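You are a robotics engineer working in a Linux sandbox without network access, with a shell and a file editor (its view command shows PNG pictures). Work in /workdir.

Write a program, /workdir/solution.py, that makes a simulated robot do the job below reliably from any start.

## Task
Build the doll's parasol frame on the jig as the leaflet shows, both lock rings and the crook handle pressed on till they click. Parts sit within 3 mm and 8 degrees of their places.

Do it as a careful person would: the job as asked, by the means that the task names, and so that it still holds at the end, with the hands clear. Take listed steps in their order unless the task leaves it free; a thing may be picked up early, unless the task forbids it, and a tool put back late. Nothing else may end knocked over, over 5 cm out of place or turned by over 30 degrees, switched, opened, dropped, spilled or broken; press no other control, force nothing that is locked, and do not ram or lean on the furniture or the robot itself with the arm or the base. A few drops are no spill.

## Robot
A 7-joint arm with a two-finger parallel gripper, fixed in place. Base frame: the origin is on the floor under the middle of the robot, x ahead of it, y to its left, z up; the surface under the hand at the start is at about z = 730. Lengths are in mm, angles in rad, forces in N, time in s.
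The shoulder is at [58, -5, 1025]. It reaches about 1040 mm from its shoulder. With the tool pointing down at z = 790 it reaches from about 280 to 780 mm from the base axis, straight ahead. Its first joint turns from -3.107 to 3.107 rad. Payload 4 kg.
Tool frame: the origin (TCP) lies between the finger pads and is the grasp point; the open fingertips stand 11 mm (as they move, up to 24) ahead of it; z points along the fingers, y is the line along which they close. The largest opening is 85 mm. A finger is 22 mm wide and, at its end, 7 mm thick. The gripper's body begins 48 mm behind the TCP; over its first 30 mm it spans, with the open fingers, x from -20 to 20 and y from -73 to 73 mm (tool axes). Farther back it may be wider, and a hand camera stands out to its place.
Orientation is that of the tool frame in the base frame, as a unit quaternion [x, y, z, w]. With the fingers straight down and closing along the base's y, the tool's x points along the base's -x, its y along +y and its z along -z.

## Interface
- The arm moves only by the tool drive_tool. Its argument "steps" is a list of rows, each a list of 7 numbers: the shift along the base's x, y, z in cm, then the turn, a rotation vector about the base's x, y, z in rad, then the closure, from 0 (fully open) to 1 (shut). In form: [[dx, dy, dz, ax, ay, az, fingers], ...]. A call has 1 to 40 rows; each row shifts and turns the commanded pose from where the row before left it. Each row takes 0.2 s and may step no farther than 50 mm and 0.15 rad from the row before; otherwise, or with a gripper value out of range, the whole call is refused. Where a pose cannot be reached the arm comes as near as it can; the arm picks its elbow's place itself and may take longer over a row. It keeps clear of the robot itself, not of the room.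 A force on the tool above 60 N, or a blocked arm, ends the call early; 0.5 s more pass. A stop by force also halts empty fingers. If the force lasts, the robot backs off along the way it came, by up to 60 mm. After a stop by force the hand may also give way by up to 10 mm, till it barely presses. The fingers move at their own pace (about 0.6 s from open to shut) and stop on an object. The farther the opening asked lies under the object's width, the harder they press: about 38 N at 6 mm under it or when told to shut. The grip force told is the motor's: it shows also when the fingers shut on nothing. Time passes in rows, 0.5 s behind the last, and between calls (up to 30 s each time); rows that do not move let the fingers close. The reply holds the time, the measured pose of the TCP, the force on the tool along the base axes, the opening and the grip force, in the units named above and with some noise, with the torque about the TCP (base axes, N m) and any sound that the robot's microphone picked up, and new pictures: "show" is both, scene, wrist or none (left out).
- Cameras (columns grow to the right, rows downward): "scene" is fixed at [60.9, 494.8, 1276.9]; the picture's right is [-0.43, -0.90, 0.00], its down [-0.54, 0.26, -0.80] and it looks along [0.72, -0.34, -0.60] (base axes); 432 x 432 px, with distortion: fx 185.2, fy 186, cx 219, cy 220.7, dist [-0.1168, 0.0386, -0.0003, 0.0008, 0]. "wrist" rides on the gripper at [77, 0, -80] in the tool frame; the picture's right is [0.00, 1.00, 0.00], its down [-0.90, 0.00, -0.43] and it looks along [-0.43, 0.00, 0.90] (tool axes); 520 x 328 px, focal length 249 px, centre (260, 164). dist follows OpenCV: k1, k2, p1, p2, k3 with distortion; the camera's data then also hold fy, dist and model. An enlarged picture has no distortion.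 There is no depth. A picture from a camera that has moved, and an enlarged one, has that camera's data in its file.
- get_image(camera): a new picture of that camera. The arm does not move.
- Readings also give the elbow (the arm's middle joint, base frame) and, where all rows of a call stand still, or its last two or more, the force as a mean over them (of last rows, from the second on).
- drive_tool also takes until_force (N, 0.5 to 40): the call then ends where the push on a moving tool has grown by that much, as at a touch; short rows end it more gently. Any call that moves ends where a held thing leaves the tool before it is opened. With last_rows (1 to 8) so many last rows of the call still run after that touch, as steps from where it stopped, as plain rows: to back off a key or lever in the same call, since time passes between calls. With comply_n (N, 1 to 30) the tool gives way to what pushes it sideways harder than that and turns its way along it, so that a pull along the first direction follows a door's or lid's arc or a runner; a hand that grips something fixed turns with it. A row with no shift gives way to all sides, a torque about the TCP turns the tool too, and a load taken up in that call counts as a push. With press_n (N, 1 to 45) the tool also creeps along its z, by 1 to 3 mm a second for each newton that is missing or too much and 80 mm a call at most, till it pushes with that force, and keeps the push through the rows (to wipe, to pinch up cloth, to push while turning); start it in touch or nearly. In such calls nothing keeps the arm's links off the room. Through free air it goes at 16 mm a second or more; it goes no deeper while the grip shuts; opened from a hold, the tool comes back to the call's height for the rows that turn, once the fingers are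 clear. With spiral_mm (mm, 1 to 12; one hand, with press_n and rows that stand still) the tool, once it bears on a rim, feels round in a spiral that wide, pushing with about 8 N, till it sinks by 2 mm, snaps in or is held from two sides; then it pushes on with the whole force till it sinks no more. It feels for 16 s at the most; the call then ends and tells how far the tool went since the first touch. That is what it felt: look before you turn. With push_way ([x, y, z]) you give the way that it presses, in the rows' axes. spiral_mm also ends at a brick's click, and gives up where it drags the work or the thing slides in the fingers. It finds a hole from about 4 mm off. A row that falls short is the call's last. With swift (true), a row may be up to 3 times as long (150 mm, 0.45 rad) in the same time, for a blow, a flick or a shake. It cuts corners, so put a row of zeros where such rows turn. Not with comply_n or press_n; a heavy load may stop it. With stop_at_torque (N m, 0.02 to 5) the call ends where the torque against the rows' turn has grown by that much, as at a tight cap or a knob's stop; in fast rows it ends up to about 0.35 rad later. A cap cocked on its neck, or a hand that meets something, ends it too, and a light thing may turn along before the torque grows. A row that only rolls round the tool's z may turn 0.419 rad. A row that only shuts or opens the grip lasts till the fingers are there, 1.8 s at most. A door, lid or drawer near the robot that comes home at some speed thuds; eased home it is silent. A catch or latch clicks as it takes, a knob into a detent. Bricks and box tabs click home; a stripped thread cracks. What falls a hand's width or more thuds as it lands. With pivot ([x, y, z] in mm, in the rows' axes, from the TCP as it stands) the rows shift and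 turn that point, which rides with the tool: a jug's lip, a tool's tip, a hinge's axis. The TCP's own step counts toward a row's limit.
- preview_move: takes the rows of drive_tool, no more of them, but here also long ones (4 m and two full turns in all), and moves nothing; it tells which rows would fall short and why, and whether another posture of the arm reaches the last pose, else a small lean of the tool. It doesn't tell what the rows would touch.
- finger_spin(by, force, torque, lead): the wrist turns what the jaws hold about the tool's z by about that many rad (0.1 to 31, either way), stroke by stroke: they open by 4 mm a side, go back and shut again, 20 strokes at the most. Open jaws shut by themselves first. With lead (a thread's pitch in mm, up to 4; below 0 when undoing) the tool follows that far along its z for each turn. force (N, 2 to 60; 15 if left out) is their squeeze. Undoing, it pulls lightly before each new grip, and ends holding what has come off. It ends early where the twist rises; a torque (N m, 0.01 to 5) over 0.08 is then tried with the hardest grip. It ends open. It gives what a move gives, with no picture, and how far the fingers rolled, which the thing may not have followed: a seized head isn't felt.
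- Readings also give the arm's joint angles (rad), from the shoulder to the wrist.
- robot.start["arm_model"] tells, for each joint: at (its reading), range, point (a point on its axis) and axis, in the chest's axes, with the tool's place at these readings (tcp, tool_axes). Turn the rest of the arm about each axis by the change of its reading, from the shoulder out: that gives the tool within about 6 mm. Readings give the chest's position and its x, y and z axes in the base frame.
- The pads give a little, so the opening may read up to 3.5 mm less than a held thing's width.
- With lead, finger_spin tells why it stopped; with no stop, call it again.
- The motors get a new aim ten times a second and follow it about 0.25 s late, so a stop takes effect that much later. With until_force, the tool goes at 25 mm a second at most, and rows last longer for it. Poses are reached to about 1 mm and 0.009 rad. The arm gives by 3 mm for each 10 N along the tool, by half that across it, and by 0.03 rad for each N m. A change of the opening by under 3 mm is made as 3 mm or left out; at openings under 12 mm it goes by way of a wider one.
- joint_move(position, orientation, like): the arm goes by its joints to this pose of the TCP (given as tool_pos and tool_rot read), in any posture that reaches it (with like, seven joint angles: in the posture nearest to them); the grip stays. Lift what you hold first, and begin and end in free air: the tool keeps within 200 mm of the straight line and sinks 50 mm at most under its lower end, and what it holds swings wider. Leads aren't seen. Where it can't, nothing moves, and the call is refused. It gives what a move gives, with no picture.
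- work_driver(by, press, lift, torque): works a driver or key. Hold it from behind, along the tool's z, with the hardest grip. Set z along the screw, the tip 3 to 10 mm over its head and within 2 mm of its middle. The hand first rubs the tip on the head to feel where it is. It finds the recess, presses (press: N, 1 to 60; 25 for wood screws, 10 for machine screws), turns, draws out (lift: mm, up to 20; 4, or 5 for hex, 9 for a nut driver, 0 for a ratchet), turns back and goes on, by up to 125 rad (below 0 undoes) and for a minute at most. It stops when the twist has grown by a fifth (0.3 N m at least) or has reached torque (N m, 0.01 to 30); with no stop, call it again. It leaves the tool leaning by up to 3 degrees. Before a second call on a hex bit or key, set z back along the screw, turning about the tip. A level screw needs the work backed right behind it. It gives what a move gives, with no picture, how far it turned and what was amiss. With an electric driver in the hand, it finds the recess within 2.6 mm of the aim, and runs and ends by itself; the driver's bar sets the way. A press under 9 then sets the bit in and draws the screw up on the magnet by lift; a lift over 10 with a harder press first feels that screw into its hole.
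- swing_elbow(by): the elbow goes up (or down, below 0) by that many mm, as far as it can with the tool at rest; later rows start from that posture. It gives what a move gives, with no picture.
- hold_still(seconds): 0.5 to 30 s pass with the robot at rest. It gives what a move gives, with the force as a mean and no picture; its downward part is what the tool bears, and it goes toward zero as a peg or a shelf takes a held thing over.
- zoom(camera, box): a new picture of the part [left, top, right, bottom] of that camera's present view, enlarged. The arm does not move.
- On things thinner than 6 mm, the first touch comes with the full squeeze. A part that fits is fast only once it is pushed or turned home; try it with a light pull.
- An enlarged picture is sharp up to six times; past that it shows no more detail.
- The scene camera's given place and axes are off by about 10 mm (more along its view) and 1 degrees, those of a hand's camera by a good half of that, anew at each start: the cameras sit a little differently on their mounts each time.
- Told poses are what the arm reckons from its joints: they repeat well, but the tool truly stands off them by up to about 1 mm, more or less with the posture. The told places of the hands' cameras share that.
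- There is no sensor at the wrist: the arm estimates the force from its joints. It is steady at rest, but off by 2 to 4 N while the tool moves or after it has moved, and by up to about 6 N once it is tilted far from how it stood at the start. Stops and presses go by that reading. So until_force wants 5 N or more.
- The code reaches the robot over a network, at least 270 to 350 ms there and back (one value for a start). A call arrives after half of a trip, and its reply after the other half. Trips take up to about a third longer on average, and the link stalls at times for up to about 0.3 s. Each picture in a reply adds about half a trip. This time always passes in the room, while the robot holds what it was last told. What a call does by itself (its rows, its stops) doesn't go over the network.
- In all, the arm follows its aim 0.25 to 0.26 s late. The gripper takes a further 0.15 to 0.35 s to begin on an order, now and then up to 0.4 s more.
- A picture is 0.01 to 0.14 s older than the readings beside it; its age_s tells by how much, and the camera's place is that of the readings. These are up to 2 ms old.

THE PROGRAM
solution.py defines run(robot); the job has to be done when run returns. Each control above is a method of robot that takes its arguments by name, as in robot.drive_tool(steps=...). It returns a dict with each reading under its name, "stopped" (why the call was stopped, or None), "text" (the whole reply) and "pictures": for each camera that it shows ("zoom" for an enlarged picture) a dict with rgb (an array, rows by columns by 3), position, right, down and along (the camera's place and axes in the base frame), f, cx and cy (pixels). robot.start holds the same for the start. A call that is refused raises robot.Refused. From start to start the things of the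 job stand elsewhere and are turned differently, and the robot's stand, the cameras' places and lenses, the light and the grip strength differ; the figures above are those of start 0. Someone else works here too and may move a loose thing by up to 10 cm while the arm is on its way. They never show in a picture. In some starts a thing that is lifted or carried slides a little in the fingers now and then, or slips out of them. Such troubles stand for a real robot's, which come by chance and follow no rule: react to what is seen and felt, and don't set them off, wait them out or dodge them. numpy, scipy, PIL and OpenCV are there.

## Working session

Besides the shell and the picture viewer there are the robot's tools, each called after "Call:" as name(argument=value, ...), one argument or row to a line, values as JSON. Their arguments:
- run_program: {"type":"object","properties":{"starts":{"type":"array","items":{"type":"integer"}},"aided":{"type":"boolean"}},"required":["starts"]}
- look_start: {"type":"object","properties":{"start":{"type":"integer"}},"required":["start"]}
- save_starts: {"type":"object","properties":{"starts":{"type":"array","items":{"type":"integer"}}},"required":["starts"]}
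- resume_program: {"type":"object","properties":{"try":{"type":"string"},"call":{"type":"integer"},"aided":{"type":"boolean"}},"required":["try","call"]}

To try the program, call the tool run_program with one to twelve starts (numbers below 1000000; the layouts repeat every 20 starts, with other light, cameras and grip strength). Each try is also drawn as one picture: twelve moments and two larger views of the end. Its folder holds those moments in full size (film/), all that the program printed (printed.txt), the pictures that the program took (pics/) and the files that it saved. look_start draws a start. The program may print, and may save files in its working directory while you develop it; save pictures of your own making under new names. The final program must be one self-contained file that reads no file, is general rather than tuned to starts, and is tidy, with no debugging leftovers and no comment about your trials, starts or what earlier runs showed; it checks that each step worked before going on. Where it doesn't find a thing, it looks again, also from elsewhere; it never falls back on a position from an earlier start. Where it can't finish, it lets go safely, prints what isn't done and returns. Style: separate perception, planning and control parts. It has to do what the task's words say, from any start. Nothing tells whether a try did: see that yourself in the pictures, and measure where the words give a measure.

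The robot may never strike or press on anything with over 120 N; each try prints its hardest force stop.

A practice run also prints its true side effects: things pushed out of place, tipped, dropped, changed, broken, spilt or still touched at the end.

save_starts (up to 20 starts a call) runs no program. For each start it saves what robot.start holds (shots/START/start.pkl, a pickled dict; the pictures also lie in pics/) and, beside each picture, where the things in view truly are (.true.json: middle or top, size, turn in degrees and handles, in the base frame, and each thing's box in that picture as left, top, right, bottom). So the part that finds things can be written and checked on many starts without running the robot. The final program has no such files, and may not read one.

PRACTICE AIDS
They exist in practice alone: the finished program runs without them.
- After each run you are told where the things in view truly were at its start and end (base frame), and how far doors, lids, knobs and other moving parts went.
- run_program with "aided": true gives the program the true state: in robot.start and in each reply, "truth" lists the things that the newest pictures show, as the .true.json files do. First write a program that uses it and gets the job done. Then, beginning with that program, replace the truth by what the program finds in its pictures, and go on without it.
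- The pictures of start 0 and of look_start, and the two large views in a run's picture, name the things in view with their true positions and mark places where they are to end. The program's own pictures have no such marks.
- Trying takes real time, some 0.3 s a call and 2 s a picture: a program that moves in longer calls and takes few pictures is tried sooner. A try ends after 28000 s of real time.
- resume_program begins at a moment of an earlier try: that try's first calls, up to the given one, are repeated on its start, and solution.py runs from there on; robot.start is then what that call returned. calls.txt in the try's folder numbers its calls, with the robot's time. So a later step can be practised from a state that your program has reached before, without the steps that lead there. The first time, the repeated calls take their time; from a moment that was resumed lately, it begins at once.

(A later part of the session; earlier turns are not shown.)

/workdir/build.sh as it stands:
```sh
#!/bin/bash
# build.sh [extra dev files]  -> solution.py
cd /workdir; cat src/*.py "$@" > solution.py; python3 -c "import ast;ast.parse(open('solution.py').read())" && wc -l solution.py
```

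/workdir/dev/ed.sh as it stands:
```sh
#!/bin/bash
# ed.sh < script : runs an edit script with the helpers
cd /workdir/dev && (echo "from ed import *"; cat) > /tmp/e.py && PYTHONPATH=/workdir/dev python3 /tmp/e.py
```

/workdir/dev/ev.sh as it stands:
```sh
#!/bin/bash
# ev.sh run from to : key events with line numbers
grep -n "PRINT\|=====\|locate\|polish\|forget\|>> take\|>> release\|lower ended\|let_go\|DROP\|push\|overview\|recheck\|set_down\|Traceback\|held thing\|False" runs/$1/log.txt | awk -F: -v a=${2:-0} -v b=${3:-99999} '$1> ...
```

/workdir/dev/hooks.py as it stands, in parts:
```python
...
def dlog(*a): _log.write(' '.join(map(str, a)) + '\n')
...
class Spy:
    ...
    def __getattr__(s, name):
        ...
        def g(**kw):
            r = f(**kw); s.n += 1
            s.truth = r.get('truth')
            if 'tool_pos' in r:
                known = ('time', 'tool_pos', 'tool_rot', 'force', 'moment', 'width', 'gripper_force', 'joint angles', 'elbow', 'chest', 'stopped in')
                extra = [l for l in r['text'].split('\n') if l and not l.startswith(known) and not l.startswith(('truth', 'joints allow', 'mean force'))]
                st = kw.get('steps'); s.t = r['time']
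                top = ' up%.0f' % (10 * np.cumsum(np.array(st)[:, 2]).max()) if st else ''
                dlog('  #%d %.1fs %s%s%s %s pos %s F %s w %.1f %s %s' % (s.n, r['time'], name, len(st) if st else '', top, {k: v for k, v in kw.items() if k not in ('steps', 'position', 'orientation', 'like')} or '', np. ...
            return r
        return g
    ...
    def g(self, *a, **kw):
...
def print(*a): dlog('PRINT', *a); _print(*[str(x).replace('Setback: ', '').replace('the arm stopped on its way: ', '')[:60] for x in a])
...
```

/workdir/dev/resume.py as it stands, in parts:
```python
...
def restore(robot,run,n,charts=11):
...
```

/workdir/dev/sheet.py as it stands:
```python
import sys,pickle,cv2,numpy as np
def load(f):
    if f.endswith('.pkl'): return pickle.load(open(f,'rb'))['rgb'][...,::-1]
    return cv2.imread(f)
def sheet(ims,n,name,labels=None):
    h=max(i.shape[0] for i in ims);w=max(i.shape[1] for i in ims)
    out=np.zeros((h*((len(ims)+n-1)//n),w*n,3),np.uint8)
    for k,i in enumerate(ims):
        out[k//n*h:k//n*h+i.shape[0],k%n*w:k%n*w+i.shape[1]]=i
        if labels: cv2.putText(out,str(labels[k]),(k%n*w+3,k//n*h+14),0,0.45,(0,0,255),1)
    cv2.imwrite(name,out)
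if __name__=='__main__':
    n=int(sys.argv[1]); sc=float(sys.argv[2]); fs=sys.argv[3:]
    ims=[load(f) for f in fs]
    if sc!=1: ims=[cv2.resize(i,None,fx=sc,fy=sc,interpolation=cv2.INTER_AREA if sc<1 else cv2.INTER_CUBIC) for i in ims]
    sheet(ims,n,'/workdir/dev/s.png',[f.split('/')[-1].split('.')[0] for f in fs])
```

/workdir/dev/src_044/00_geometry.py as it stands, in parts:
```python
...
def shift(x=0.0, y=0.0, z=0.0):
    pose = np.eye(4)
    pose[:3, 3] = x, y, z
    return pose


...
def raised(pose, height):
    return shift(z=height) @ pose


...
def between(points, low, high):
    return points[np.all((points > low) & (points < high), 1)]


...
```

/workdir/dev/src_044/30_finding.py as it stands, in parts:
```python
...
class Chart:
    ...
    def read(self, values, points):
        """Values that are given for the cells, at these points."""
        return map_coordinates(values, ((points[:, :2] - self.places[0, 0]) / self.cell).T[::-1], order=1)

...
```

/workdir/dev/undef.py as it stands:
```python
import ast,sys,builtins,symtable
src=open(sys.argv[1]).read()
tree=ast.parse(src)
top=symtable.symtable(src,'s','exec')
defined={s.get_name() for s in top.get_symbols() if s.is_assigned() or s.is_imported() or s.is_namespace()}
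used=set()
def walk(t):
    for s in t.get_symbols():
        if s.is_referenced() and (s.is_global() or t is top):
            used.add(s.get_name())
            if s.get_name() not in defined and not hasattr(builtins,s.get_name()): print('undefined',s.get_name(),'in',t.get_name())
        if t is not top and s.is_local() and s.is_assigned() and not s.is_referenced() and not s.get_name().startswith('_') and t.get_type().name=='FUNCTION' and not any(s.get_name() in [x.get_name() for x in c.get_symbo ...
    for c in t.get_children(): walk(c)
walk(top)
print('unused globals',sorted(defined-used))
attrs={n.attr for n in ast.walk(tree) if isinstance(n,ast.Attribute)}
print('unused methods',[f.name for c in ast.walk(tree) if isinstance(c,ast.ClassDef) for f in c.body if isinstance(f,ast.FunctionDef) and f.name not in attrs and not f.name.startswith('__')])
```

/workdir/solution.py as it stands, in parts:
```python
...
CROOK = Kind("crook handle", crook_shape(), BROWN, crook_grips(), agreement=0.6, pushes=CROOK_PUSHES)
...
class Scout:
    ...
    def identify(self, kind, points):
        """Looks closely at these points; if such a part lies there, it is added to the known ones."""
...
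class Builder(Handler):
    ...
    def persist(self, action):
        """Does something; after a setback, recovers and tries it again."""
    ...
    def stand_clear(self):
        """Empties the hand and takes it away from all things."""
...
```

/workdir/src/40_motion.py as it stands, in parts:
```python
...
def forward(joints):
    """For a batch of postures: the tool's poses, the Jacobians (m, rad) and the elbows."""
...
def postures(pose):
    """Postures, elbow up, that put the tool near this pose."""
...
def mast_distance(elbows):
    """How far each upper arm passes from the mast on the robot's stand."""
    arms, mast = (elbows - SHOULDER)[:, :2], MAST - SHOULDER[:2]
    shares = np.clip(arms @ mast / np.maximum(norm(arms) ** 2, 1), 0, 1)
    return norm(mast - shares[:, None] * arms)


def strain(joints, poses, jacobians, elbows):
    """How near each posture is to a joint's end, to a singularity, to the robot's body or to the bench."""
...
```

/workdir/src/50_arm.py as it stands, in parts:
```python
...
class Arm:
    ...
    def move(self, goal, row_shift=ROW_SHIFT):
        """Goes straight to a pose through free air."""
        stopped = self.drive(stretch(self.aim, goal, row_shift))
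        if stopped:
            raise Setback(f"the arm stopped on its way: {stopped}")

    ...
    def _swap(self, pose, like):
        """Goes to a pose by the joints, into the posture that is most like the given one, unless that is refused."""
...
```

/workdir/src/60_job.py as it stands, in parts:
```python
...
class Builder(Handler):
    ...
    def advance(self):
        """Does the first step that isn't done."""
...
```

```bash
cd /workdir && cat > dev/r3.py <<'E'


def run(robot):
    B=restore(robot,'047_start15',172)
    try:
        B.identify(CROOK, np.array([[623,285,749.]]))
        for _ in range(2): B.persist(B.advance)
    except Impasse as e: print(e)
    B.stand_clear(); print([s.kind.name for s in B.left][:3])
E
./build.sh dev/hooks.py dev/resume.py dev/r3.py && python3 dev/undef.py solution.py | grep -v "unused local"; awk 'length>120' src/*.py
```

```text
3017 solution.py
unused globals ['glob', 'run']
unused methods []
```

Call:
resume_program(
  try="047_start15",
  call=574,
  aided=true,
)

```text
start 15: the program ran to its end; ended at 1578 s after 53 calls; force stops 0; side effects: none; picture: runs/049_start15/film.png
truly, at the start (base frame, mm): short black notch middle [435.0, 190.0, 754.0], turned -45.0 degrees; yellow stop sleeve middle [534.0, 289.0, 753.0], turned -45.0 degrees; tall green runner middle [726.0, 250.0, 752.0], turned 38.0 degrees; gold tip cup middle [573.0, 72.0, 736.0], turned 130.0 degrees; red collar middle [583.0, 339.0, 751.0], turned -45.0 degrees; long bamboo rib middle [90.0, 775.0, 760.0], turned 40.0 degrees; long bamboo rib middle [112.0, 749.0, 760.0], turned 40.0 degrees; long bamboo rib middle [134.0, 723.0, 760.0], turned 40.0 degrees; long bamboo rib middle [155.0, 696.0, 760.0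], turned 40.0 degrees; long bamboo rib middle [177.0, 670.0, 760.0], turned 40.0 degrees; long bamboo rib middle [199.0, 644.0, 760.0], turned 40.0 degrees; white lock ring middle [484.0, 240.0, 752.0], turned -45.0 degrees; white lock ring middle [544.0, 180.0, 752.0], turned -45.0 degrees; crook handle middle [648.0, 274.0, 774.0], turned -45.0 degrees; hub board middle [539.0, 235.0, 743.0], turned -45.0 degrees; blue frame jig middle [341.0, 440.0, 830.0], turned -45.0 degrees
truly, at the end (base frame, mm): tall green runner middle [341.0, 440.0, 832.0], turned 15.0 degrees; gold tip cup middle [341.0, 440.0, 896.0], turned -127.0 degrees; red collar middle [341.0, 440.0, 908.0], turned -19.0 degrees; long bamboo rib middle [318.0, 354.0, 778.0], turned -105.0 degrees; red stretcher middle [327.0, 390.0, 801.0], turned -105.0 degrees; long bamboo rib middle [255.0, 417.0, 778.0], turned -165.0 degrees; red stretcher middle [291.0, 426.0, 801.0], turned -165.0 degrees; long bamboo rib middle [278.0, 503.0, 778.0], turned 135.0 degrees; red stretcher middle [304.0, 477.0, 801.0], turned 136.0 degrees; long bamboo rib middle [364.0, 525.0, 778.0], turned 75.0 degrees; red stretcher middle [354.0, 490.0, 801.0], turned 75.0 degrees; long bamboo rib middle [427.0, 464.0, 778.0], turned 15.0 degrees; red stretcher middle [391.0, 454.0, 801.0], turned 15.0 degrees; long bamboo rib middle [404.0, 377.0, 778.0], turned -45.0 degrees; red stretcher middle [377.0, 404.0, 801.0], turned -45.0 degrees; white lock ring middle [341.0, 440.0, 783.0], turned -14.0 degrees
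[]
```

```bash
cd /workdir && W=170 dev/ev.sh 049_start15 | head -70
```

```text
6:fit1 locate crook handle FOUND mid [623.14 285.34 749.95] up [0.06 -1 0 ] | 0.78/0.63/0* 0.75/0.50/13 0.73/0.59/11 0.72/0.48/13 0.72/0.45/20 0.70/0.46/8
9:fit2 polish crook handle FOUND mid [623.31 285.41 748.71] up [-0.04 -1 0 ] moved 4 | 0.81/0.65 rival 0.74/4 0.74/5
10:= 19 crook handle
11:take crook handle at [623 285 749] up [-0.04 -1 0 ] w 48.9 at [18 -17 40] z [0 1 -0] cost 6.8 waycost 0.4
19:set_down 
27:<< lower ended -0.3 False
28:release at [629 3 736] up [0 -1 0] tool z [-0.02 -0.04 -1 ]
32:forget crook handle [610 35 736]
38:fit5 locate crook handle FOUND mid [612.21 34.53 738.08] up [0.03 -1 -0.07] | 0.92/0.69/0* 0.91/0.68/1 0.91/0.68/3 0.90/0.66/3 0.89/0.65/4 0.79/0.60/5
41:fit6 polish crook handle FOUND mid [612.49 34.66 737.96] up [0.01 -1 -0.04] moved 1 | 0.83/0.64 rival 0.76/3 0.76/3
42:take crook handle at [612 35 738] up [0.01 -1 -0.04] w 13.0 at [0 -20 27] z [0 0.71 -0.71] cost 2.0 waycost 0.6
59:<< lower ended 7.4 False
62:<< lower ended 7.3 False
63:release at [341 438 914] up [0 0 1] tool z [0.52 0.5 -0.69]
70:= 19 crook handle
71:push_home 
76:<< lower ended -0.7 False
86:PRINT []
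```

```bash
cd /workdir && grep -n "pic11[5-9] \|^>> take\|Setback" runs/047_start4/log.txt | tail -22 | cut -c1-150 | head -14; cat > dev/r3.py <<'E'


def run(robot):
    B=restore(robot,'047_start15',172)
    CROOK.grips=[g for g in CROOK.grips if g.width<20]
    try:
        B.identify(CROOK, np.array([[623,285,749.]]))
        for _ in range(2): B.persist(B.advance)
    except Impasse as e: print(e)
    B.stand_clear(); print([s.kind.name for s in B.left][:3])
E
./build.sh dev/hooks.py dev/resume.py dev/r3.py
```

```text
562:>> take stretcher at [ -5. 601. 755.] up [0. 0. 1.] w 3.9 at [47.  0. 18.] z [ 0. -0. -1.] cost 0.0 waycost 0.4
583:PRINT Setback: the stretcher slipped out of the fingers
601:>> take stretcher at [253. 390. 804.] up [ 0.52  0.85 -0.11] w 5.8 at [68. 26. -0.] z [ 0.42 -0.91  0.  ] cost 5.7 waycost 1.2
606:PRINT Setback: there is no free route
616:>> take stretcher at [253. 390. 804.] up [ 0.52  0.85 -0.11] w 5.8 at [68. 26. -0.] z [ 0.42 -0.91  0.  ] cost 5.7 waycost 1.4
629:PRINT Setback: the stretcher doesn't sit in the fingers as it should
648:>> take stretcher at [253. 390. 803.] up [ 0.51  0.85 -0.11] w 5.8 at [47. 19. -0.] z [ 0. -1.  0.] cost 0.0 waycost 0.6
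679:>> take stretcher at [630. -34. 734.] up [-0.05  1.    0.01] w 5.8 at [72. 25. -0.] z [ 0.26 -0.97  0.  ] cost 3.6 waycost 0.3
709:  pic115 #408 zoom 3.4 view-aim [ 0.94  0.09 -0.32] q [ 0.99  0.65  0.95  2.05  2.69 -0.62 -0.87]
711:>> take stretcher at [460.  65. 745.] up [-0.    0.01  1.  ] w 3.9 at [40.  0. 24.] z [ 0.26 -0.   -0.97] cost 1.5 waycost 0.5
715:  pic116 #412 zoom 2.3 view-aim [-1.71  0.35 -0.39] q [ 0.76  0.83  0.81  1.77  2.67 -1.01  0.97]
726:  pic117 #422 zoom 1.0 view-aim [-0.15  0.83  1.09] q [ 1.85  0.61  0.85  2.02  2.65 -0.6  -0.48]
737:  pic118 #428 zoom 2.3 view-aim [-0.36  0.33  0.4 ] q [ 1.94  0.62  1.    2.    2.57 -0.68 -0.39]
741:>> take stretcher at [-33. 620. 755.] up [0. 0. 1.] w 3.9 at [40.  0. 20.] z [ 0.26 -0.   -0.97] cost 0.0 waycost 0.5
3018 solution.py
```

Call:
resume_program(
  try="047_start15",
  call=574,
  aided=true,
)

```text
start 15: the program ran to its end; ended at 1664 s after 77 calls; force stops 0; side effects: none; picture: runs/050_start15/film.png
truly, at the start (base frame, mm): short black notch middle [435.0, 190.0, 754.0], turned -45.0 degrees; yellow stop sleeve middle [534.0, 289.0, 753.0], turned -45.0 degrees; tall green runner middle [726.0, 250.0, 752.0], turned 38.0 degrees; gold tip cup middle [573.0, 72.0, 736.0], turned 130.0 degrees; red collar middle [583.0, 339.0, 751.0], turned -45.0 degrees; long bamboo rib middle [90.0, 775.0, 760.0], turned 40.0 degrees; long bamboo rib middle [112.0, 749.0, 760.0], turned 40.0 degrees; long bamboo rib middle [134.0, 723.0, 760.0], turned 40.0 degrees; long bamboo rib middle [155.0, 696.0, 760.0], turned 40.0 degrees; long bamboo rib middle [177.0, 670.0, 760.0], turned 40.0 degrees; long bamboo rib middle [199.0, 644.0, 760.0], turned 40.0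 degrees; white lock ring middle [484.0, 240.0, 752.0], turned -45.0 degrees; white lock ring middle [544.0, 180.0, 752.0], turned -45.0 degrees; crook handle middle [648.0, 274.0, 774.0], turned -45.0 degrees; hub board middle [539.0, 235.0, 743.0], turned -45.0 degrees; blue frame jig middle [341.0, 440.0, 830.0], turned -45.0 degrees
truly, at the end (base frame, mm): tall green runner middle [341.0, 440.0, 832.0], turned 15.0 degrees; gold tip cup middle [341.0, 440.0, 896.0], turned -127.0 degrees; red collar middle [341.0, 440.0, 908.0], turned -19.0 degrees; long bamboo rib middle [318.0, 354.0, 778.0], turned -105.0 degrees; red stretcher middle [327.0, 390.0, 801.0], turned -105.0 degrees; long bamboo rib middle [255.0, 417.0, 778.0], turned -165.0 degrees; red stretcher middle [291.0, 426.0, 801.0], turned -165.0 degrees; long bamboo rib middle [278.0, 503.0, 778.0], turned 135.0 degrees; red stretcher middle [304.0, 477.0, 801.0], turned 136.0 degrees; long bamboo rib middle [364.0, 525.0, 778.0], turned 75.0 degrees; red stretcher middle [354.0, 490.0, 801.0], turned 75.0 degrees; long bamboo rib middle [427.0, 464.0, 778.0], turned 15.0 degrees; red stretcher middle [391.0, 454.0, 801.0], turned 15.0 degrees; long bamboo rib middle [404.0, 377.0, 778.0], turned -45.0 degrees; red stretcher middle [377.0, 404.0, 801.0], turned -45.0 degrees; white lock ring middle [341.0, 440.0, 783.0], turned -14.0 degrees
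[]
```

```bash
cd /workdir && sed -n '/>> drag/,/>> take/p' runs/050_start15/log.txt | cut -c1-200 | head -50; sed -n '709,760p' runs/047_start4/log.txt | cut -c1-170
```

```text
>> drag 
  #7 1470.8s drive_tool10 up-3  pos [617.1 270.8 819.1] F [ 0.  -0.2  0.2] w 0.0  
  #8 1473.8s drive_tool11 up-4 {'until_force': 5.0} pos [618.2 270.6 778.9] F [0.  0.  2.6] w 0.0  
  #9 1475.3s drive_tool3 up0 {'press_n': 5.0, 'push_way': [0, 0, -1], 'until_force': 16.0} pos [618.2 270.6 778.8] F [-0.6 -0.3  4.5] w 0.0  
  #10 1476.8s drive_tool3 up0 {'press_n': 5.0, 'push_way': [0, 0, -1], 'until_force': 16.0} pos [608.3 269.5 778.4] F [ 4.8 -0.7  4.3] w 0.0  
  #11 1478.2s drive_tool3 up0 {'press_n': 5.0, 'push_way': [0, 0, -1], 'until_force': 16.0} pos [595.4 269.9 778.4] F [ 1.2 -2.3  4.1] w 0.0  
  #12 1479.3s drive_tool1 up0 {'press_n': 5.0, 'push_way': [0, 0, -1], 'until_force': 16.0} pos [589.2 271.2 774.9] F [-1.3 -0.7 -0.1] w 0.0  
  #13 1481.2s drive_tool5 up38  pos [590.2 271.  813.7] F [ 0.8 -0.7 -2.4] w 0.0  
>> forget crook handle [595. 286. 745.]
>> identify crook handle [[595.0, 286.0, 745.0]]
  #14 1483.8s drive_tool8 up58  pos [598.5 297.8 871.9] F [ 1.  -0.3 -0.9] w 0.0  
  pic4 #15 zoom 1.9 view-aim [ 0.59 -0.97  0.48] q [ 0.67  0.84  0.41  1.18 -0.43  1.13 -2.05]
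  #16 1492.8s drive_tool37 up0  pos [584.8 287.7 872.2] F [ 2.8 -0.7  0. ] w 0.0  
  pic5 #17 zoom 1.9 view-aim [-0.93 -1.4  -0.1 ] q [ 0.36  0.77 -0.45  1.42  0.69  0.94  1.82]
fit3 locate crook handle FOUND mid [620.16 288.13 748.19] up [-0.04 -1.    0.03] cpu 10.0 | 0.79/0.65/0* 0.74/0.52/55 0.69/0.39/13 0.66/0.45/7 0.64/0.35/12 0.64/0.41/22
  #18 1507.2s drive_tool14 up4  pos [621.4 297.1 875.7] F [-0.1  0.  -2.4] w 0.0  
  pic6 #19 zoom 2.1 view-aim [-1.68 -0.9   0.11] q [ 0.54  1.15 -0.14  0.51  0.3   1.7   0.7 ]
fit4 polish crook handle FOUND mid [620.24 287.92 749.42] up [-0.01 -1.   -0.01] moved 3 cpu 1.1 | 0.80/0.62 rival 0.73/4 0.71/5
>> drag 
  #20 1512.2s drive_tool5 up-7  pos [607.1 275.1 818.4] F [ 1.  -0.1  0.4] w 0.0  
  #21 1515.3s drive_tool11 up-4 {'until_force': 5.0} pos [607.9 275.2 778.5] F [-0.8 -0.7  2.6] w 0.0  
  #22 1516.7s drive_tool3 up0 {'press_n': 5.0, 'push_way': [0, 0, -1], 'until_force': 16.0} pos [607.9 275.3 778.5] F [-1.2 -1.   4.5] w 0.0  
  #23 1518.2s drive_tool3 up0 {'press_n': 5.0, 'push_way': [0, 0, -1], 'until_force': 16.0} pos [603.9 266.1 779.2] F [-1.8  2.8  5. ] w 0.0  
  #24 1519.6s drive_tool3 up0 {'press_n': 5.0, 'push_way': [0, 0, -1], 'until_force': 16.0} pos [602.3 253.5 778.6] F [0.4 2.  4.9] w 0.0  
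  #25 1521.1s drive_tool3 up0 {'press_n': 5.0, 'push_way': [0, 0, -1], 'until_force': 16.0} pos [598.4 239.9 774.6] F [-0.3 -0.1 -1. ] w 0.0  
  #26 1523.0s drive_tool5 up38  pos [598.2 240.2 812.7] F [-0.9 -0.1 -1.3] w 0.0  
>> forget crook handle [611. 253. 749.]
>> identify crook handle [[611.0, 253.0, 749.0]]
  #27 1525.2s drive_tool6 up63  pos [604.3 242.8 875.4] F [ 0.   0.2 -0.7] w 0.0  
  pic7 #28 zoom 1.9 view-aim [ 0.24  0.26 -0.15] q [ 0.38  0.9  -0.15  1.02  0.18  1.33  0.51]
  #29 1529.5s drive_tool14 up0  pos [603.6 259.3 876.3] F [ 0.3 -1.  -1.8] w 0.0  
  pic8 #30 zoom 1.9 view-aim [ 0.33  0.58 -0.03] q [ 0.36  0.8  -0.4   1.33  0.64  1.03  1.67]
fit5 locate crook handle FOUND mid [596.4  241.12 749.61] up [0.07 1.   0.01] cpu 14.8 | 0.83/0.59/12 0.80/0.63/0* 0.80/0.61/5 0.74/0.53/22 0.72/0.47/6 0.71/0.48/7
  #31 1553.7s drive_tool39 up0  pos [589.  236.4 876.6] F [ 1.   1.2 -1.2] w 0.0  
  pic9 #32 zoom 2.1 view-aim [-0.57  1.25 -0.03] q [ 0.65  0.67  0.47  1.59 -0.61  0.78 -2.24]
fit6 polish crook handle FOUND mid [596.49 241.22 750.74] up [ 0.09  1.   -0.02] moved 2 cpu 1.4 | 0.87/0.66 rival 0.82/3 0.80/4
>> take crook handle at [596. 241. 751.] up [ 0.09  1.   -0.02] w 13.0 at [ 0. 21.  5.] z [-0.   -0.94  0.34] cost 4.0 waycost 0.9
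  pic115 #408 zoom 3.4 view-aim [ 0.94  0.09 -0.32] q [ 0.99  0.65  0.95  2.05  2.69 -0.62 -0.87]
fit120 polish stretcher FOUND mid [459.6   64.85 745.39] up [-0.    0.01  1.  ] moved 0 cpu 6.2 | 1.07/0.82 rival 0.98/89 0.98/89
>> take stretcher at [460.  65. 745.] up [-0.    0.01  1.  ] w 3.9 at [40.  0. 24.] z [ 0.26 -0.   -0.97] cost 1.5 waycost 0.5
  #409 1035.9s swing_elbow {'by': 300} pos [464.2  56.7 842.6] F [-1.4  0.9 -0.4] w 12.8  out of reach, approached as far as the arm can: row 1
  #410 1043.6s joint_move  pos [460.4  66.5 842.1] F [ 0.3  0.8 -0.7] w 12.8  
  #411 1045.1s drive_tool3 up-9  pos [459.7  66.2 806.7] F [ 1.3 -0.1  0.3] w 16.0  
  pic116 #412 zoom 2.3 view-aim [-1.71  0.35 -0.39] q [ 0.76  0.83  0.81  1.77  2.67 -1.01  0.97]
fit121 take stretcher True d [-0.04  0.13 -0.3   0.07 -0.4   0.07] | 1.13 1.13 1.14 1.00 1.11
  #413 1047.2s drive_tool2 up-1  pos [460.9  66.6 805.7] F [-0.1  1.7  0.4] w 16.0  
  #414 1049.8s drive_tool9 up-5 {'until_force': 8.0} pos [460.7  66.3 768.1] F [1.3 0.4 2.5] w 16.0  
  #415 1051.3s drive_tool1 up0  pos [460.6  66.3 768.1] F [0.6 0.6 1.2] w 4.0  
  #416 1053.5s drive_tool6 up38  pos [461.   66.3 806.3] F [-0.1  0.4 -1.7] w 4.0  
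  #417 1055.5s swing_elbow {'by': 300} pos [461.1  66.4 806. ] F [ 0.5  0.3 -0.2] w 4.0  out of reach, approached as far as the arm can: row 1
  #418 1065.4s swing_elbow {'by': 300} pos [460.9  66.2 805.9] F [ 0.5  0.2 -0.3] w 4.0  out of reach, approached as far as the arm can: row 1
  #419 1078.0s drive_tool8 up60  pos [461.1  66.6 866.5] F [ 0.3  0.  -1.8] w 4.0  
  #420 1079.4s swing_elbow {'by': 300} pos [461.   66.2 866.4] F [ 0.1  0.4 -0.5] w 4.0  out of reach, approached as far as the arm can: row 1
  #421 1085.2s drive_tool20 up-0  pos [244.8 389.1 845.6] F [ 0.1 -1.4  0.1] w 4.0  
  pic117 #422 zoom 1.0 view-aim [-0.15  0.83  1.09] q [ 1.85  0.61  0.85  2.02  2.65 -0.6  -0.48]
  best follow_in_hand stretcher 0.82 d [-0.84 -0.12  0.69  0.11  0.24  0.14] | 0.82 0.69 0.82 0.74 0.71
fit122 sight stretcher 0.84 d [-0.77 -0.09  0.76  0.08  0.13  0.1 ] jig 0.75 d [ 0.3  -0.03  0.17  0.    0.    0.  ]
    in hand off grip [-0.77 -0.09  0.76  0.08  0.13  0.1 ]
  #423 1087.4s drive_tool2 up0  pos [244.5 388.3 845.5] F [-0.4 -0.6 -0.4] w 4.0  
  #424 1090.6s drive_tool11 up-5 {'until_force': 8.0} pos [244.4 388.3 822. ] F [ 0.  -0.3  4.9] w 4.0  
<< lower ended 0.2 False
>> release at [289. 401. 820.] up [-0.47  0.    0.88] tool z [ 0.21  0.06 -0.97]
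  #425 1091.9s drive_tool2 up2  pos [244.4 388.2 822.1] F [ 0.  -0.5  3.1] w 4.0  
  #426 1093.3s drive_tool1 up0  pos [244.4 388.2 822.1] F [ 0.  -0.4  2.4] w 16.0  
  #427 1095.6s drive_tool5 up38  pos [244.1 388.4 860.6] F [ 0.  -0.9 -0.8] w 16.0  
  pic118 #428 zoom 2.3 view-aim [-0.36  0.33  0.4 ] q [ 1.94  0.62  1.    2.    2.57 -0.68 -0.39]
fit123 check_place stretcher worth 1.11 edge 0.85 d [ 0.32  0.07 -0.76 -0.2  -0.55 -0.11]
<< advance cpu 47.7
>> advance ========== 15 stretcher
>> take stretcher at [-33. 620. 755.] up [0. 0. 1.] w 3.9 at [40.  0. 20.] z [ 0.26 -0.   -0.97] cost 0.0 waycost 0.5
  #429 1097.8s swing_elbow {'by': 300} pos [244.1 388.3 860.3] F [ 0.2 -0.9 -0.8] w 16.0  out of reach, approached as far as the arm can: row 1
  #430 1100.0s drive_tool5 up110  pos [244.1 388.3 860.3] F [ 0.2 -0.8 -0.8] w 16.0  out of reach, approached as far as the arm can: row 1 (row 1: the arm would meet the 
!! take: the arm stopped on its way: out of reach
PRINT Setback: the arm stopped on its way: out of reach
>> recover 
  #431 1101.0s drive_tool5 up30  pos [244.1 388.3 860.3] F [ 0.2 -0.8 -0.8] w 16.0  out of reach, approached as far as the arm can: row 1 (row 1: the arm would meet the r
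!! recover: the arm stopped on its way: out of reach
PRINT Setback: the arm stopped on its way: out of reach
>> recover 
  #432 1102.1s drive_tool5 up30  pos [244.1 388.3 860.3] F [ 0.2 -0.8 -0.8] w 16.0  out of reach, approached as far as the arm can: row 1 (row 1: the arm would meet the r
!! recover: the arm stopped on its way: out of reach
PRINT Setback: the arm stopped on its way: out of reach
>> recover 
  #433 1103.2s drive_tool5 up30  pos [244.1 388.3 860.3] F [ 0.2 -0.9 -0.8] w 16.0  out of reach, approached as far as the arm can: row 1 (row 1: the arm would meet the r
!! recover: the arm stopped on its way: out of reach
PRINT Setback: the arm stopped on its way: out of reach
>> recover 
  #434 1104.2s drive_tool5 up30  pos [244.1 388.3 860.3] F [ 0.2 -0.9 -0.9] w 16.0  out of reach, approached as far as the arm can: row 1 (row 1: the arm would meet the r
!! recover: the arm stopped on its way: out of reach
```

```bash
cd /workdir && cat > dev/r3.py <<'E'


def run(robot):
    B=restore(robot,'047_start4',118)
    try:
        B.arm.move(raised(B.arm.aim,110))
    except Setback as e: print('first',e, B.arm.joints)
    try:
        for _ in range(2): B.persist(B.advance)
    except Impasse as e: print(e)
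    B.stand_clear(); print([s.kind.name for s in B.left][:3])
E
./build.sh dev/hooks.py dev/resume.py dev/r3.py
```

```text
3019 solution.py
```

Call:
resume_program(
  try="047_start4",
  call=428,
  aided=true,
)

```text
start 4: the program ran to its end; ended at 1113 s after 22 calls; force stops 0; side effects: none; picture: runs/051_start4/film.png
truly, at the start (base frame, mm): short black notch middle [379.0, 105.0, 751.0], turned -1.0 degrees; yellow stop sleeve middle [499.0, 254.0, 753.0], turned -45.0 degrees; tall green runner middle [453.0, 26.0, 759.0], turned 12.0 degrees; gold tip cup middle [576.0, 49.0, 736.0], turned 81.0 degrees; red collar middle [548.0, 303.0, 751.0], turned -45.0 degrees; long bamboo rib middle [46.0, 734.0, 760.0], turned 56.0 degrees; red stretcher middle [-31.0, 619.0, 755.0], turned 56.0 degrees; long bamboo rib middle [75.0, 715.0, 760.0], turned 56.0 degrees; red stretcher middle [-3.0, 600.0, 755.0], turned 56.0 degrees; long bamboo rib middle [103.0, 696.0, 760.0], turned 56.0 degrees; red stretcher middle [25.0, 581.0, 755.0], turned 56.0 degrees; long bamboo rib middle [131.0, 677.0, 760.0], turned 56.0 degrees; red stretcher middle [53.0, 562.0, 755.0], turned 56.0 degrees; long bamboo rib middle [159.0, 658.0, 760.0], turned 56.0 degrees; red stretcher middle [81.0, 543.0, 755.0], turned 56.0 degrees; long bamboo rib middle [187.0, 639.0, 760.0], turned 56.0 degrees
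truly, at the end (base frame, mm): short black notch middle [306.0, 405.0, 776.0], turned 75.0 degrees; yellow stop sleeve middle [305.0, 405.0, 799.0], turned 3.0 degrees; tall green runner middle [306.0, 405.0, 832.0], turned 76.0 degrees; gold tip cup middle [576.0, 49.0, 736.0], turned 81.0 degrees; long bamboo rib middle [283.0, 320.0, 778.0], turned -105.0 degrees; red stretcher middle [-31.0, 619.0, 755.0], turned 56.0 degrees; long bamboo rib middle [219.0, 381.0, 778.0], turned -165.0 degrees; red stretcher middle [253.0, 391.0, 801.0], turned -165.0 degrees; long bamboo rib middle [243.0, 468.0, 778.0], turned 135.0 degrees; red stretcher middle [268.0, 441.0, 801.0], turned 134.0 degrees; long bamboo rib middle [329.0, 490.0, 778.0], turned 75.0 degrees; red stretcher middle [318.0, 454.0, 801.0], turned 74.0 degrees; long bamboo rib middle [390.0, 428.0, 778.0], turned 15.0 degrees; red stretcher middle [355.0, 419.0, 801.0], turned 14.0 degrees; long bamboo rib middle [368.0, 342.0, 778.0], turned -45.0 degrees; red stretcher middle [342.0, 369.0, 801.0], turned -46.0 degrees
first out of reach [ 1.96  0.63  1.02  2.01  2.54 -0.69 -0.36]
out of reach
out of reach
out of reach
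out of reach
out of reach
out of reach
out of reach
out of reach
out of reach
['stretcher', 'lock ring', 'tip cup']
```

```bash
cd /workdir && head -30 runs/051_start4/log.txt | cut -c1-190; cat runs/051_start4/printed.txt
```

```text
  #1 1097.0s drive_tool5 up110  pos [244.8 388.2 862.1] F [ 0.  -0.1  0. ] w 16.0  out of reach, approached as far as the arm can: row 1 (row 1: the arm would meet the robot's body; short by
PRINT first the arm stopped on its way: out of reach [ 1.96  0.63  1.02  2.01  2.54 -0.69 -0.36]
>> advance ========== 15 stretcher
>> take stretcher at [-33. 620. 755.] up [0. 0. 1.] w 3.9 at [40.  0. 20.] z [ 0.26 -0.   -0.97] cost 0.0 waycost 0.5
  #2 1099.1s swing_elbow {'by': 300} pos [244.8 388.2 862. ] F [0. 0. 0.] w 16.0  out of reach, approached as far as the arm can: row 1
  #3 1101.1s drive_tool4 up108  pos [244.8 388.2 862. ] F [-0.1  0.   0. ] w 16.0  out of reach, approached as far as the arm can: row 1 (row 1: the arm would meet the robot's body; short by
!! take: the arm stopped on its way: out of reach
PRINT Setback: the arm stopped on its way: out of reach
>> recover 
  #4 1102.7s drive_tool5 up30  pos [244.8 388.2 862. ] F [ 0.  -0.1  0. ] w 16.0  out of reach, approached as far as the arm can: row 1 (row 1: the arm would meet the robot's body; short by 
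!! recover: the arm stopped on its way: out of reach
PRINT Setback: the arm stopped on its way: out of reach
>> recover 
  #5 1104.1s drive_tool5 up30  pos [244.8 388.2 862. ] F [ 0.  -0.1  0. ] w 16.0  out of reach, approached as far as the arm can: row 1 (row 1: the arm would meet the robot's body; short by 
!! recover: the arm stopped on its way: out of reach
PRINT Setback: the arm stopped on its way: out of reach
>> recover 
  #6 1105.6s drive_tool5 up30  pos [244.8 388.2 862. ] F [-0.1  0.   0. ] w 16.0  out of reach, approached as far as the arm can: row 1 (row 1: the arm would meet the robot's body; short by 
!! recover: the arm stopped on its way: out of reach
PRINT Setback: the arm stopped on its way: out of reach
>> recover 
  #7 1107.0s drive_tool5 up30  pos [244.8 388.2 862. ] F [0. 0. 0.] w 16.0  out of reach, approached as far as the arm can: row 1 (row 1: the arm would meet the robot's body; short by 3.0 mm
!! recover: the arm stopped on its way: out of reach
PRINT Setback: the arm stopped on its way: out of reach
>> recover 
  #8 1108.4s drive_tool5 up30  pos [244.8 388.2 862. ] F [ 0.  -0.1  0. ] w 16.0  out of reach, approached as far as the arm can: row 1 (row 1: the arm would meet the robot's body; short by 
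!! recover: the arm stopped on its way: out of reach
PRINT Setback: the arm stopped on its way: out of reach
>> recover 
  #9 1109.9s drive_tool5 up30  pos [244.8 388.2 862. ] F [0. 0. 0.] w 16.0  out of reach, approached as far as the arm can: row 1 (row 1: the arm would meet the robot's body; short by 3.0 mm
first out of reach [ 1.96  0.63  1.02  2.01  2.54 -0.69 -0.36]
out of reach
out of reach
out of reach
out of reach
out of reach
out of reach
out of reach
out of reach
out of reach
['stretcher', 'lock ring', 'tip cup']
```

```bash
cd /workdir && cat > dev/r2.py <<'E'


def run(robot):
    r = robot.drive_tool(steps=[[0,0,2,0,0,0,0.81]]); q = np.array(r['joint angles']); print(q, r['tool_pos'], r['text'][-200:])
    pose = shift(*r['tool_pos']); pose[:3,:3] = Rotation.from_quat(r['tool_rot']).as_matrix()
    o = postures(pose); c = strain(o, *forward(o)); d=np.abs(o-q).max(1)
    for k in np.argsort(c+4*d)[:8]: print(k, o[k].round(2), c[k].round(2), d[k].round(2), mast_distance(forward(o)[2])[k].round())
    for up in (0,5,20):
      for k in np.argsort(c+4*d)[:4]:
        try:
            r = robot.joint_move(position=raised(pose,up)[:3,3].tolist(), orientation=r['tool_rot'], like=o[k].tolist()); print('jm', up, k, r['text'][:400]); return
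        except robot.Refused as e:
            print('refused', up, k, e)
E
./build.sh dev/r2.py
```

```text
2872 solution.py
```

Call:
resume_program(
  try="047_start4",
  call=428,
)

```text
start 4: the program ran to its end; ended at 1099 s after 3 calls; force stops 0; side effects: none; picture: runs/052_start4/film.png
truly, at the start (base frame, mm): short black notch middle [379.0, 105.0, 751.0], turned -1.0 degrees; yellow stop sleeve middle [499.0, 254.0, 753.0], turned -45.0 degrees; tall green runner middle [453.0, 26.0, 759.0], turned 12.0 degrees; gold tip cup middle [576.0, 49.0, 736.0], turned 81.0 degrees; red collar middle [548.0, 303.0, 751.0], turned -45.0 degrees; long bamboo rib middle [46.0, 734.0, 760.0], turned 56.0 degrees; red stretcher middle [-31.0, 619.0, 755.0], turned 56.0 degrees; long bamboo rib middle [75.0, 715.0, 760.0], turned 56.0 degrees; red stretcher middle [-3.0, 600.0, 755.0], turned 56.0 degrees; long bamboo rib middle [103.0, 696.0, 760.0], turned 56.0 degrees; red stretcher middle [25.0, 581.0, 755.0], turned 56.0 degrees; long bamboo rib middle [131.0, 677.0, 760.0], turned 56.0 degrees; red stretcher middle [53.0, 562.0, 755.0], turned 56.0 degrees; long bamboo rib middle [159.0, 658.0, 760.0], turned 56.0 degrees; red stretcher middle [81.0, 543.0, 755.0], turned 56.0 degrees; long bamboo rib middle [187.0, 639.0, 760.0], turned 56.0 degrees
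truly, at the end (base frame, mm): short black notch middle [306.0, 405.0, 776.0], turned 75.0 degrees; yellow stop sleeve middle [305.0, 405.0, 799.0], turned 3.0 degrees; tall green runner middle [306.0, 405.0, 832.0], turned 76.0 degrees; gold tip cup middle [576.0, 49.0, 736.0], turned 81.0 degrees; long bamboo rib middle [283.0, 320.0, 778.0], turned -105.0 degrees; red stretcher middle [-31.0, 619.0, 755.0], turned 56.0 degrees; long bamboo rib middle [219.0, 381.0, 778.0], turned -165.0 degrees; red stretcher middle [253.0, 391.0, 801.0], turned -165.0 degrees; long bamboo rib middle [243.0, 468.0, 778.0], turned 135.0 degrees; red stretcher middle [268.0, 441.0, 801.0], turned 134.0 degrees; long bamboo rib middle [329.0, 490.0, 778.0], turned 75.0 degrees; red stretcher middle [318.0, 454.0, 801.0], turned 74.0 degrees; long bamboo rib middle [390.0, 428.0, 778.0], turned 15.0 degrees; red stretcher middle [355.0, 419.0, 801.0], turned 14.0 degrees; long bamboo rib middle [368.0, 342.0, 778.0], turned -45.0 degrees; red stretcher middle [342.0, 369.0, 801.0], turned -46.0 degrees
[ 1.955  0.628  1.021  2.009  2.541 -0.684 -0.358] [244.8, 388.2, 862.0] the robot's body; short by 19.0 mm and 0.0 rad)
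joints allow a turn about the tool's z of: [0.0, 0.0]
chest position: [0.0, 0.1, 1024.6]
chest axes: [[1.0, 0.0, 0.0], [0.0, 1.0, 0.0], [0.0, 0.0, 1.0]]
16 [ 1.84  0.58  0.84  1.98  2.7  -0.63 -0.53] 0.24 0.18 85.0
17 [ 1.69  0.52  0.6   1.98  2.95 -0.58 -0.76] 1.11 0.42 114.0
8 [ 0.83  0.52 -0.6   1.98  0.74  0.75  1.49] 0.17 1.85 205.0
9 [ 0.68  0.58 -0.84  1.98  0.89  0.85  1.36] 0.22 1.86 207.0
7 [ 1.03  0.47 -0.32  1.98  0.56  0.66  1.66] 0.14 2.02 197.0
10 [ 0.57  0.67 -1.03  1.98  1.01  0.97  1.25] 0.34 2.05 207.0
6 [1.26 0.45 0.   1.98 0.33 0.6  1.88] 0.11 2.24 177.0
11 [ 0.5   0.76 -1.19  1.98  1.1   1.09  1.17] 0.54 2.21 207.0
refused 0 16 it found no way there; nothing moved
jm 0 17 time: 1098.8
tool_pos: [245.0, 388.3, 862.7]
tool_rot: [-0.129, 0.985, 0.016, 0.111]
force: [-0.2, -2.0, -0.5]
moment: [0.2, -0.12, -0.16]
width: 16.0
gripper_force: 0.1
joint angles: [1.719, 0.504, 0.637, 1.998, 2.932, -0.59, -0.738]
elbow: [36.2, 205.1, 1391.2]
chest position: [0.0, 0.1, 1024.6]
chest axes: [[1.0, 0.0, 0.0], [0.0, 1.0, 0.0], [0.0, 0.0, 1.0]]
```

```bash
cd /workdir && dev/ed.sh <<'E'
between(A,'''        options = postures(self.pose)
        if len(options):''','''
    def centre_elbow''','''        options = postures(self.pose)
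        changes = np.abs(options - self.joints).max(1)
        for option in np.argsort(strain(options, *forward(options)) + 4 * changes):
            if 0.2 < changes[option] < 1.2 and self._swap(self.pose, options[option]):
                return
''')
E
python3 - <<'E'
import sys; sys.path.insert(0,'dev')
from devlib import *
o=np.zeros((0,7)); print(np.abs(o-np.zeros(7)).max(1), strain(o,*forward(o)))
E
./build.sh dev/hooks.py dev/resume.py dev/r3.py
```

```text
[] []
3020 solution.py
```

Call:
resume_program(
  try="047_start4",
  call=428,
  aided=true,
)

```text
start 4: the program ran to its end; ended at 1163 s after 44 calls; force stops 0; side effects: none; picture: runs/053_start4/film.png
truly, at the start (base frame, mm): short black notch middle [379.0, 105.0, 751.0], turned -1.0 degrees; yellow stop sleeve middle [499.0, 254.0, 753.0], turned -45.0 degrees; tall green runner middle [453.0, 26.0, 759.0], turned 12.0 degrees; gold tip cup middle [576.0, 49.0, 736.0], turned 81.0 degrees; red collar middle [548.0, 303.0, 751.0], turned -45.0 degrees; long bamboo rib middle [46.0, 734.0, 760.0], turned 56.0 degrees; red stretcher middle [-31.0, 619.0, 755.0], turned 56.0 degrees; long bamboo rib middle [75.0, 715.0, 760.0], turned 56.0 degrees; red stretcher middle [-3.0, 600.0, 755.0], turned 56.0 degrees; long bamboo rib middle [103.0, 696.0, 760.0], turned 56.0 degrees; red stretcher middle [25.0, 581.0, 755.0], turned 56.0 degrees; long bamboo rib middle [131.0, 677.0, 760.0], turned 56.0 degrees; red stretcher middle [53.0, 562.0, 755.0], turned 56.0 degrees; long bamboo rib middle [159.0, 658.0, 760.0], turned 56.0 degrees; red stretcher middle [81.0, 543.0, 755.0], turned 56.0 degrees; long bamboo rib middle [187.0, 639.0, 760.0], turned 56.0 degrees
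truly, at the end (base frame, mm): short black notch middle [306.0, 405.0, 776.0], turned 75.0 degrees; yellow stop sleeve middle [305.0, 405.0, 799.0], turned 3.0 degrees; tall green runner middle [306.0, 405.0, 832.0], turned 76.0 degrees; gold tip cup middle [576.0, 49.0, 736.0], turned 81.0 degrees; long bamboo rib middle [283.0, 320.0, 778.0], turned -105.0 degrees; red stretcher middle [-31.0, 619.0, 755.0], turned 56.0 degrees; long bamboo rib middle [219.0, 381.0, 778.0], turned -165.0 degrees; red stretcher middle [253.0, 391.0, 801.0], turned -165.0 degrees; long bamboo rib middle [243.0, 468.0, 778.0], turned 135.0 degrees; red stretcher middle [268.0, 441.0, 801.0], turned 134.0 degrees; long bamboo rib middle [329.0, 490.0, 778.0], turned 75.0 degrees; red stretcher middle [318.0, 454.0, 801.0], turned 74.0 degrees; long bamboo rib middle [390.0, 428.0, 778.0], turned 15.0 degrees; red stretcher middle [355.0, 419.0, 801.0], turned 14.0 degrees; long bamboo rib middle [368.0, 342.0, 778.0], turned -45.0 degrees; red stretcher middle [342.0, 369.0, 801.0], turned -46.0 degrees
first out of reach [ 1.72  0.51  0.64  2.    2.92 -0.59 -0.73]
out of reach
there is no free route
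there is no free route
there is no free route
there is no free route
there is no free route
there is no free route
there is no free route
there is no free route
['stretcher', 'lock ring', 'tip cup']
```

```bash
cd /workdir && head -24 runs/053_start4/log.txt | cut -c1-190; cat runs/053_start4/printed.txt
```

```text
  #1 1097.0s drive_tool5 up110  pos [244.8 388.2 862.1] F [0. 0. 0.] w 16.0  out of reach, approached as far as the arm can: row 1 (row 1: the arm would meet the robot's body; short by 11.0 
  #2 1099.2s joint_move  pos [245.1 388.6 862.8] F [ 0.4 -0.1  0.2] w 16.0  
PRINT first the arm stopped on its way: out of reach [ 1.72  0.51  0.64  2.    2.92 -0.59 -0.73]
>> advance ========== 15 stretcher
>> take stretcher at [-33. 620. 755.] up [0. 0. 1.] w 3.9 at [40.  0. 20.] z [ 0.26 -0.   -0.97] cost 0.0 waycost 0.6
  #3 1102.0s drive_tool4 up108  pos [244.8 388.1 970.8] F [0.2 0.  0.8] w 16.0  
  #4 1112.1s joint_move  pos [-33.9 619.1 970.3] F [ 0.9  0.4 -0.1] w 16.0  
  #5 1114.0s drive_tool6 up-14  pos [-33.2 618.9 844.3] F [-0.2 -0.9 -0.1] w 16.0  out of reach, approached as far as the arm can: row 5 (row 5: the arm would meet the robot's body; short by
!! take: the arm stopped on its way: out of reach
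PRINT Setback: the arm stopped on its way: out of reach
>> recover 
  #6 1117.6s drive_tool5 up30  pos [-33.5 619.  874.1] F [-0.1  0.  -0.6] w 16.0  
>> advance ========== 15 stretcher
>> take stretcher at [-33. 620. 755.] up [0. 0. 1.] w 3.9 at [40.  0. 20.] z [ 0.26 -0.   -0.97] cost 0.0 waycost 0.8
  #7 1119.7s swing_elbow {'by': 300} pos [-33.5 618.9 873.8] F [-0.2  0.  -0.6] w 16.0  out of reach, approached as far as the arm can: row 1
  #8 1123.0s drive_tool8 up60  pos [-33.8 619.1 934. ] F [-0.2 -0.7 -1.2] w 16.0  
  #9 1124.2s swing_elbow {'by': 300} pos [-33.8 619.1 934. ] F [-0.2 -0.8 -1.2] w 16.0  out of reach, approached as far as the arm can: row 1
!! take: there is no free route
PRINT Setback: there is no free route
>> recover 
  #10 1126.9s drive_tool5 up30  pos [-33.9 619.3 964.2] F [-0.5 -1.  -0.4] w 16.0  
>> advance ========== 15 stretcher
>> take stretcher at [-33. 620. 755.] up [0. 0. 1.] w 3.9 at [40.  0. 20.] z [ 0.26 -0.   -0.97] cost 0.0 waycost 0.8
  #11 1129.1s swing_elbow {'by': 300} pos [-33.9 619.3 963.9] F [-0.5 -1.1 -0.4] w 16.0  out of reach, approached as far as the arm can: row 1
first out of reach [ 1.72  0.51  0.64  2.    2.92 -0.59 -0.73]
out of reach
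there is no free route
there is no free route
there is no free route
there is no free route
there is no free route
there is no free route
there is no free route
there is no free route
['stretcher', 'lock ring', 'tip cup']
```

```bash
cd /workdir && ls runs/053_start4 | head -12; sed -n 1,12p runs/053_start4/calls.txt | cut -c1-200; grep -h -A3 "take stretcher at \[ *-3[0-9]\. *6[12]" runs/042_start184/log.txt | cut -c1-200;  grep -h "pic114 " runs/042_start184/log.txt; grep -B6 -A3 "pic102 " runs/047_start15/log.txt | cut -c1-200
```

```text
calls.txt
film
film.png
log.txt
pics
printed.txt
solution.py
1 4.0 s drive_tool
2 4.4 s get_image
3 7.1 s drive_tool
4 7.4 s get_image
5 9.9 s drive_tool
6 10.2 s get_image
7 12.7 s drive_tool
8 13.1 s get_image
9 15.5 s drive_tool
10 15.9 s get_image
11 18.5 s drive_tool
12 18.9 s get_image
>> take stretcher at [-32. 618. 755.] up [0. 0. 1.] w 3.9 at [40.  0. 20.] z [ 0.26 -0.   -0.97] cost 0.0 waycost 0.5
  #401 1021.3s drive_tool21 up-1  pos [-33.8 618.7 813.8] F [-0.3 -0.4  1.6] w 16.0  
  pic114 #402 zoom 2.2 view-aim [-1.06  0.56  0.88] q [ 1.94  0.86  0.23  1.36  0.03  0.75 -0.84]
fit129 take stretcher True d [ 0.04 -0.11 -0.55 -0.11 -0.14 -0.02] | 1.17 1.17 1.17 1.00 1.07
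  pic114 #402 zoom 2.2 view-aim [-1.06  0.56  0.88] q [ 1.94  0.86  0.23  1.36  0.03  0.75 -0.84]
fit107 examine runner worth 1.13 edge 0.81 d [-0.08 -0.31  0.22 -0.13 -0.08  0.32]
>> advance ========== 9 runner
<< advance cpu 0.0
>> advance ========== 10 stretcher
>> take stretcher at [ 92. 554. 755.] up [0. 0. 1.] w 3.9 at [40.  0. 20.] z [ 0.26 -0.   -0.97] cost 0.0 waycost 0.6
  #323 840.4s drive_tool24 up-3  pos [ 91.4 553.7 812.9] F [ 0.1  1.1 -0.3] w 16.0  
  pic102 #324 zoom 2.2 view-aim [ 0.41 -0.47  0.06] q [ 1.96  0.79  0.54  1.64 -0.28  0.64 -0.69]
fit108 take stretcher True d [-0.39 -0.1  -0.09  0.46 -0.04  0.01] | 1.15 1.14 1.14 0.94 1.07
  #325 842.4s drive_tool2 up-0  pos [ 90.9 553.6 812.6] F [0.2 1.3 0.1] w 16.0  
  #326 845.2s drive_tool9 up-5 {'until_force': 8.0} pos [ 91.2 553.1 774.5] F [-2.3  0.   0.8] w 16.0  
```

```bash
cd /workdir && python3 - <<'E'
import re
s=open('dev/hooks.py').read()
s=s.replace("""' | '.join(extra)[:200]))""","""' | '.join(extra)[:200]))
                if name != 'drive_tool' or 'out of reach' in r['text']: dlog('      joints', np.array(r['joint angles']), 'like', np.array(kw.get('like', [])), 'mast %.0f' % mast_distance(np.array([r['elbow']]))[0])""")
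s=s.replace("""            r = f(**kw); s.n += 1""","""            try: r = f(**kw); s.n += 1
            except s._r.Refused as e:
                dlog('  REFUSED', name, e, np.array(kw.get('like', []))); raise""")
open('dev/hooks.py','w').write(s)
E
cat > dev/r3.py <<'E'


def run(robot):
    B=restore(robot,'047_start4',118)
    try:
        B.arm.move(raised(B.arm.aim,110))
    except Setback as e: print('first',e, B.arm.joints)
    try:
        B.advance()
    except Setback as e: print(e)
E
./build.sh dev/hooks.py dev/resume.py dev/r3.py
```

```text
3022 solution.py
```

Call:
resume_program(
  try="047_start4",
  call=428,
)

```text
start 4: the program ran to its end; ended at 1115 s after 10 calls; force stops 0; side effects: none; picture: runs/054_start4/film.png
truly, at the start (base frame, mm): short black notch middle [379.0, 105.0, 751.0], turned -1.0 degrees; yellow stop sleeve middle [499.0, 254.0, 753.0], turned -45.0 degrees; tall green runner middle [453.0, 26.0, 759.0], turned 12.0 degrees; gold tip cup middle [576.0, 49.0, 736.0], turned 81.0 degrees; red collar middle [548.0, 303.0, 751.0], turned -45.0 degrees; long bamboo rib middle [46.0, 734.0, 760.0], turned 56.0 degrees; red stretcher middle [-31.0, 619.0, 755.0], turned 56.0 degrees; long bamboo rib middle [75.0, 715.0, 760.0], turned 56.0 degrees; red stretcher middle [-3.0, 600.0, 755.0], turned 56.0 degrees; long bamboo rib middle [103.0, 696.0, 760.0], turned 56.0 degrees; red stretcher middle [25.0, 581.0, 755.0], turned 56.0 degrees; long bamboo rib middle [131.0, 677.0, 760.0], turned 56.0 degrees; red stretcher middle [53.0, 562.0, 755.0], turned 56.0 degrees; long bamboo rib middle [159.0, 658.0, 760.0], turned 56.0 degrees; red stretcher middle [81.0, 543.0, 755.0], turned 56.0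 degrees; long bamboo rib middle [187.0, 639.0, 760.0], turned 56.0 degrees
truly, at the end (base frame, mm): short black notch middle [306.0, 405.0, 776.0], turned 75.0 degrees; yellow stop sleeve middle [305.0, 405.0, 799.0], turned 3.0 degrees; tall green runner middle [306.0, 405.0, 832.0], turned 76.0 degrees; gold tip cup middle [576.0, 49.0, 736.0], turned 81.0 degrees; long bamboo rib middle [283.0, 320.0, 778.0], turned -105.0 degrees; red stretcher middle [-31.0, 619.0, 755.0], turned 56.0 degrees; long bamboo rib middle [219.0, 381.0, 778.0], turned -165.0 degrees; red stretcher middle [253.0, 391.0, 801.0], turned -165.0 degrees; long bamboo rib middle [243.0, 468.0, 778.0], turned 135.0 degrees; red stretcher middle [268.0, 441.0, 801.0], turned 134.0 degrees; long bamboo rib middle [329.0, 490.0, 778.0], turned 75.0 degrees; red stretcher middle [318.0, 454.0, 801.0], turned 74.0 degrees; long bamboo rib middle [390.0, 428.0, 778.0], turned 15.0 degrees; red stretcher middle [355.0, 419.0, 801.0], turned 14.0 degrees; long bamboo rib middle [368.0, 342.0, 778.0], turned -45.0 degrees; red stretcher middle [342.0, 369.0, 801.0], turned -46.0 degrees
first out of reach [ 1.72  0.51  0.64  2.    2.92 -0.59 -0.73]
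out of reach
```

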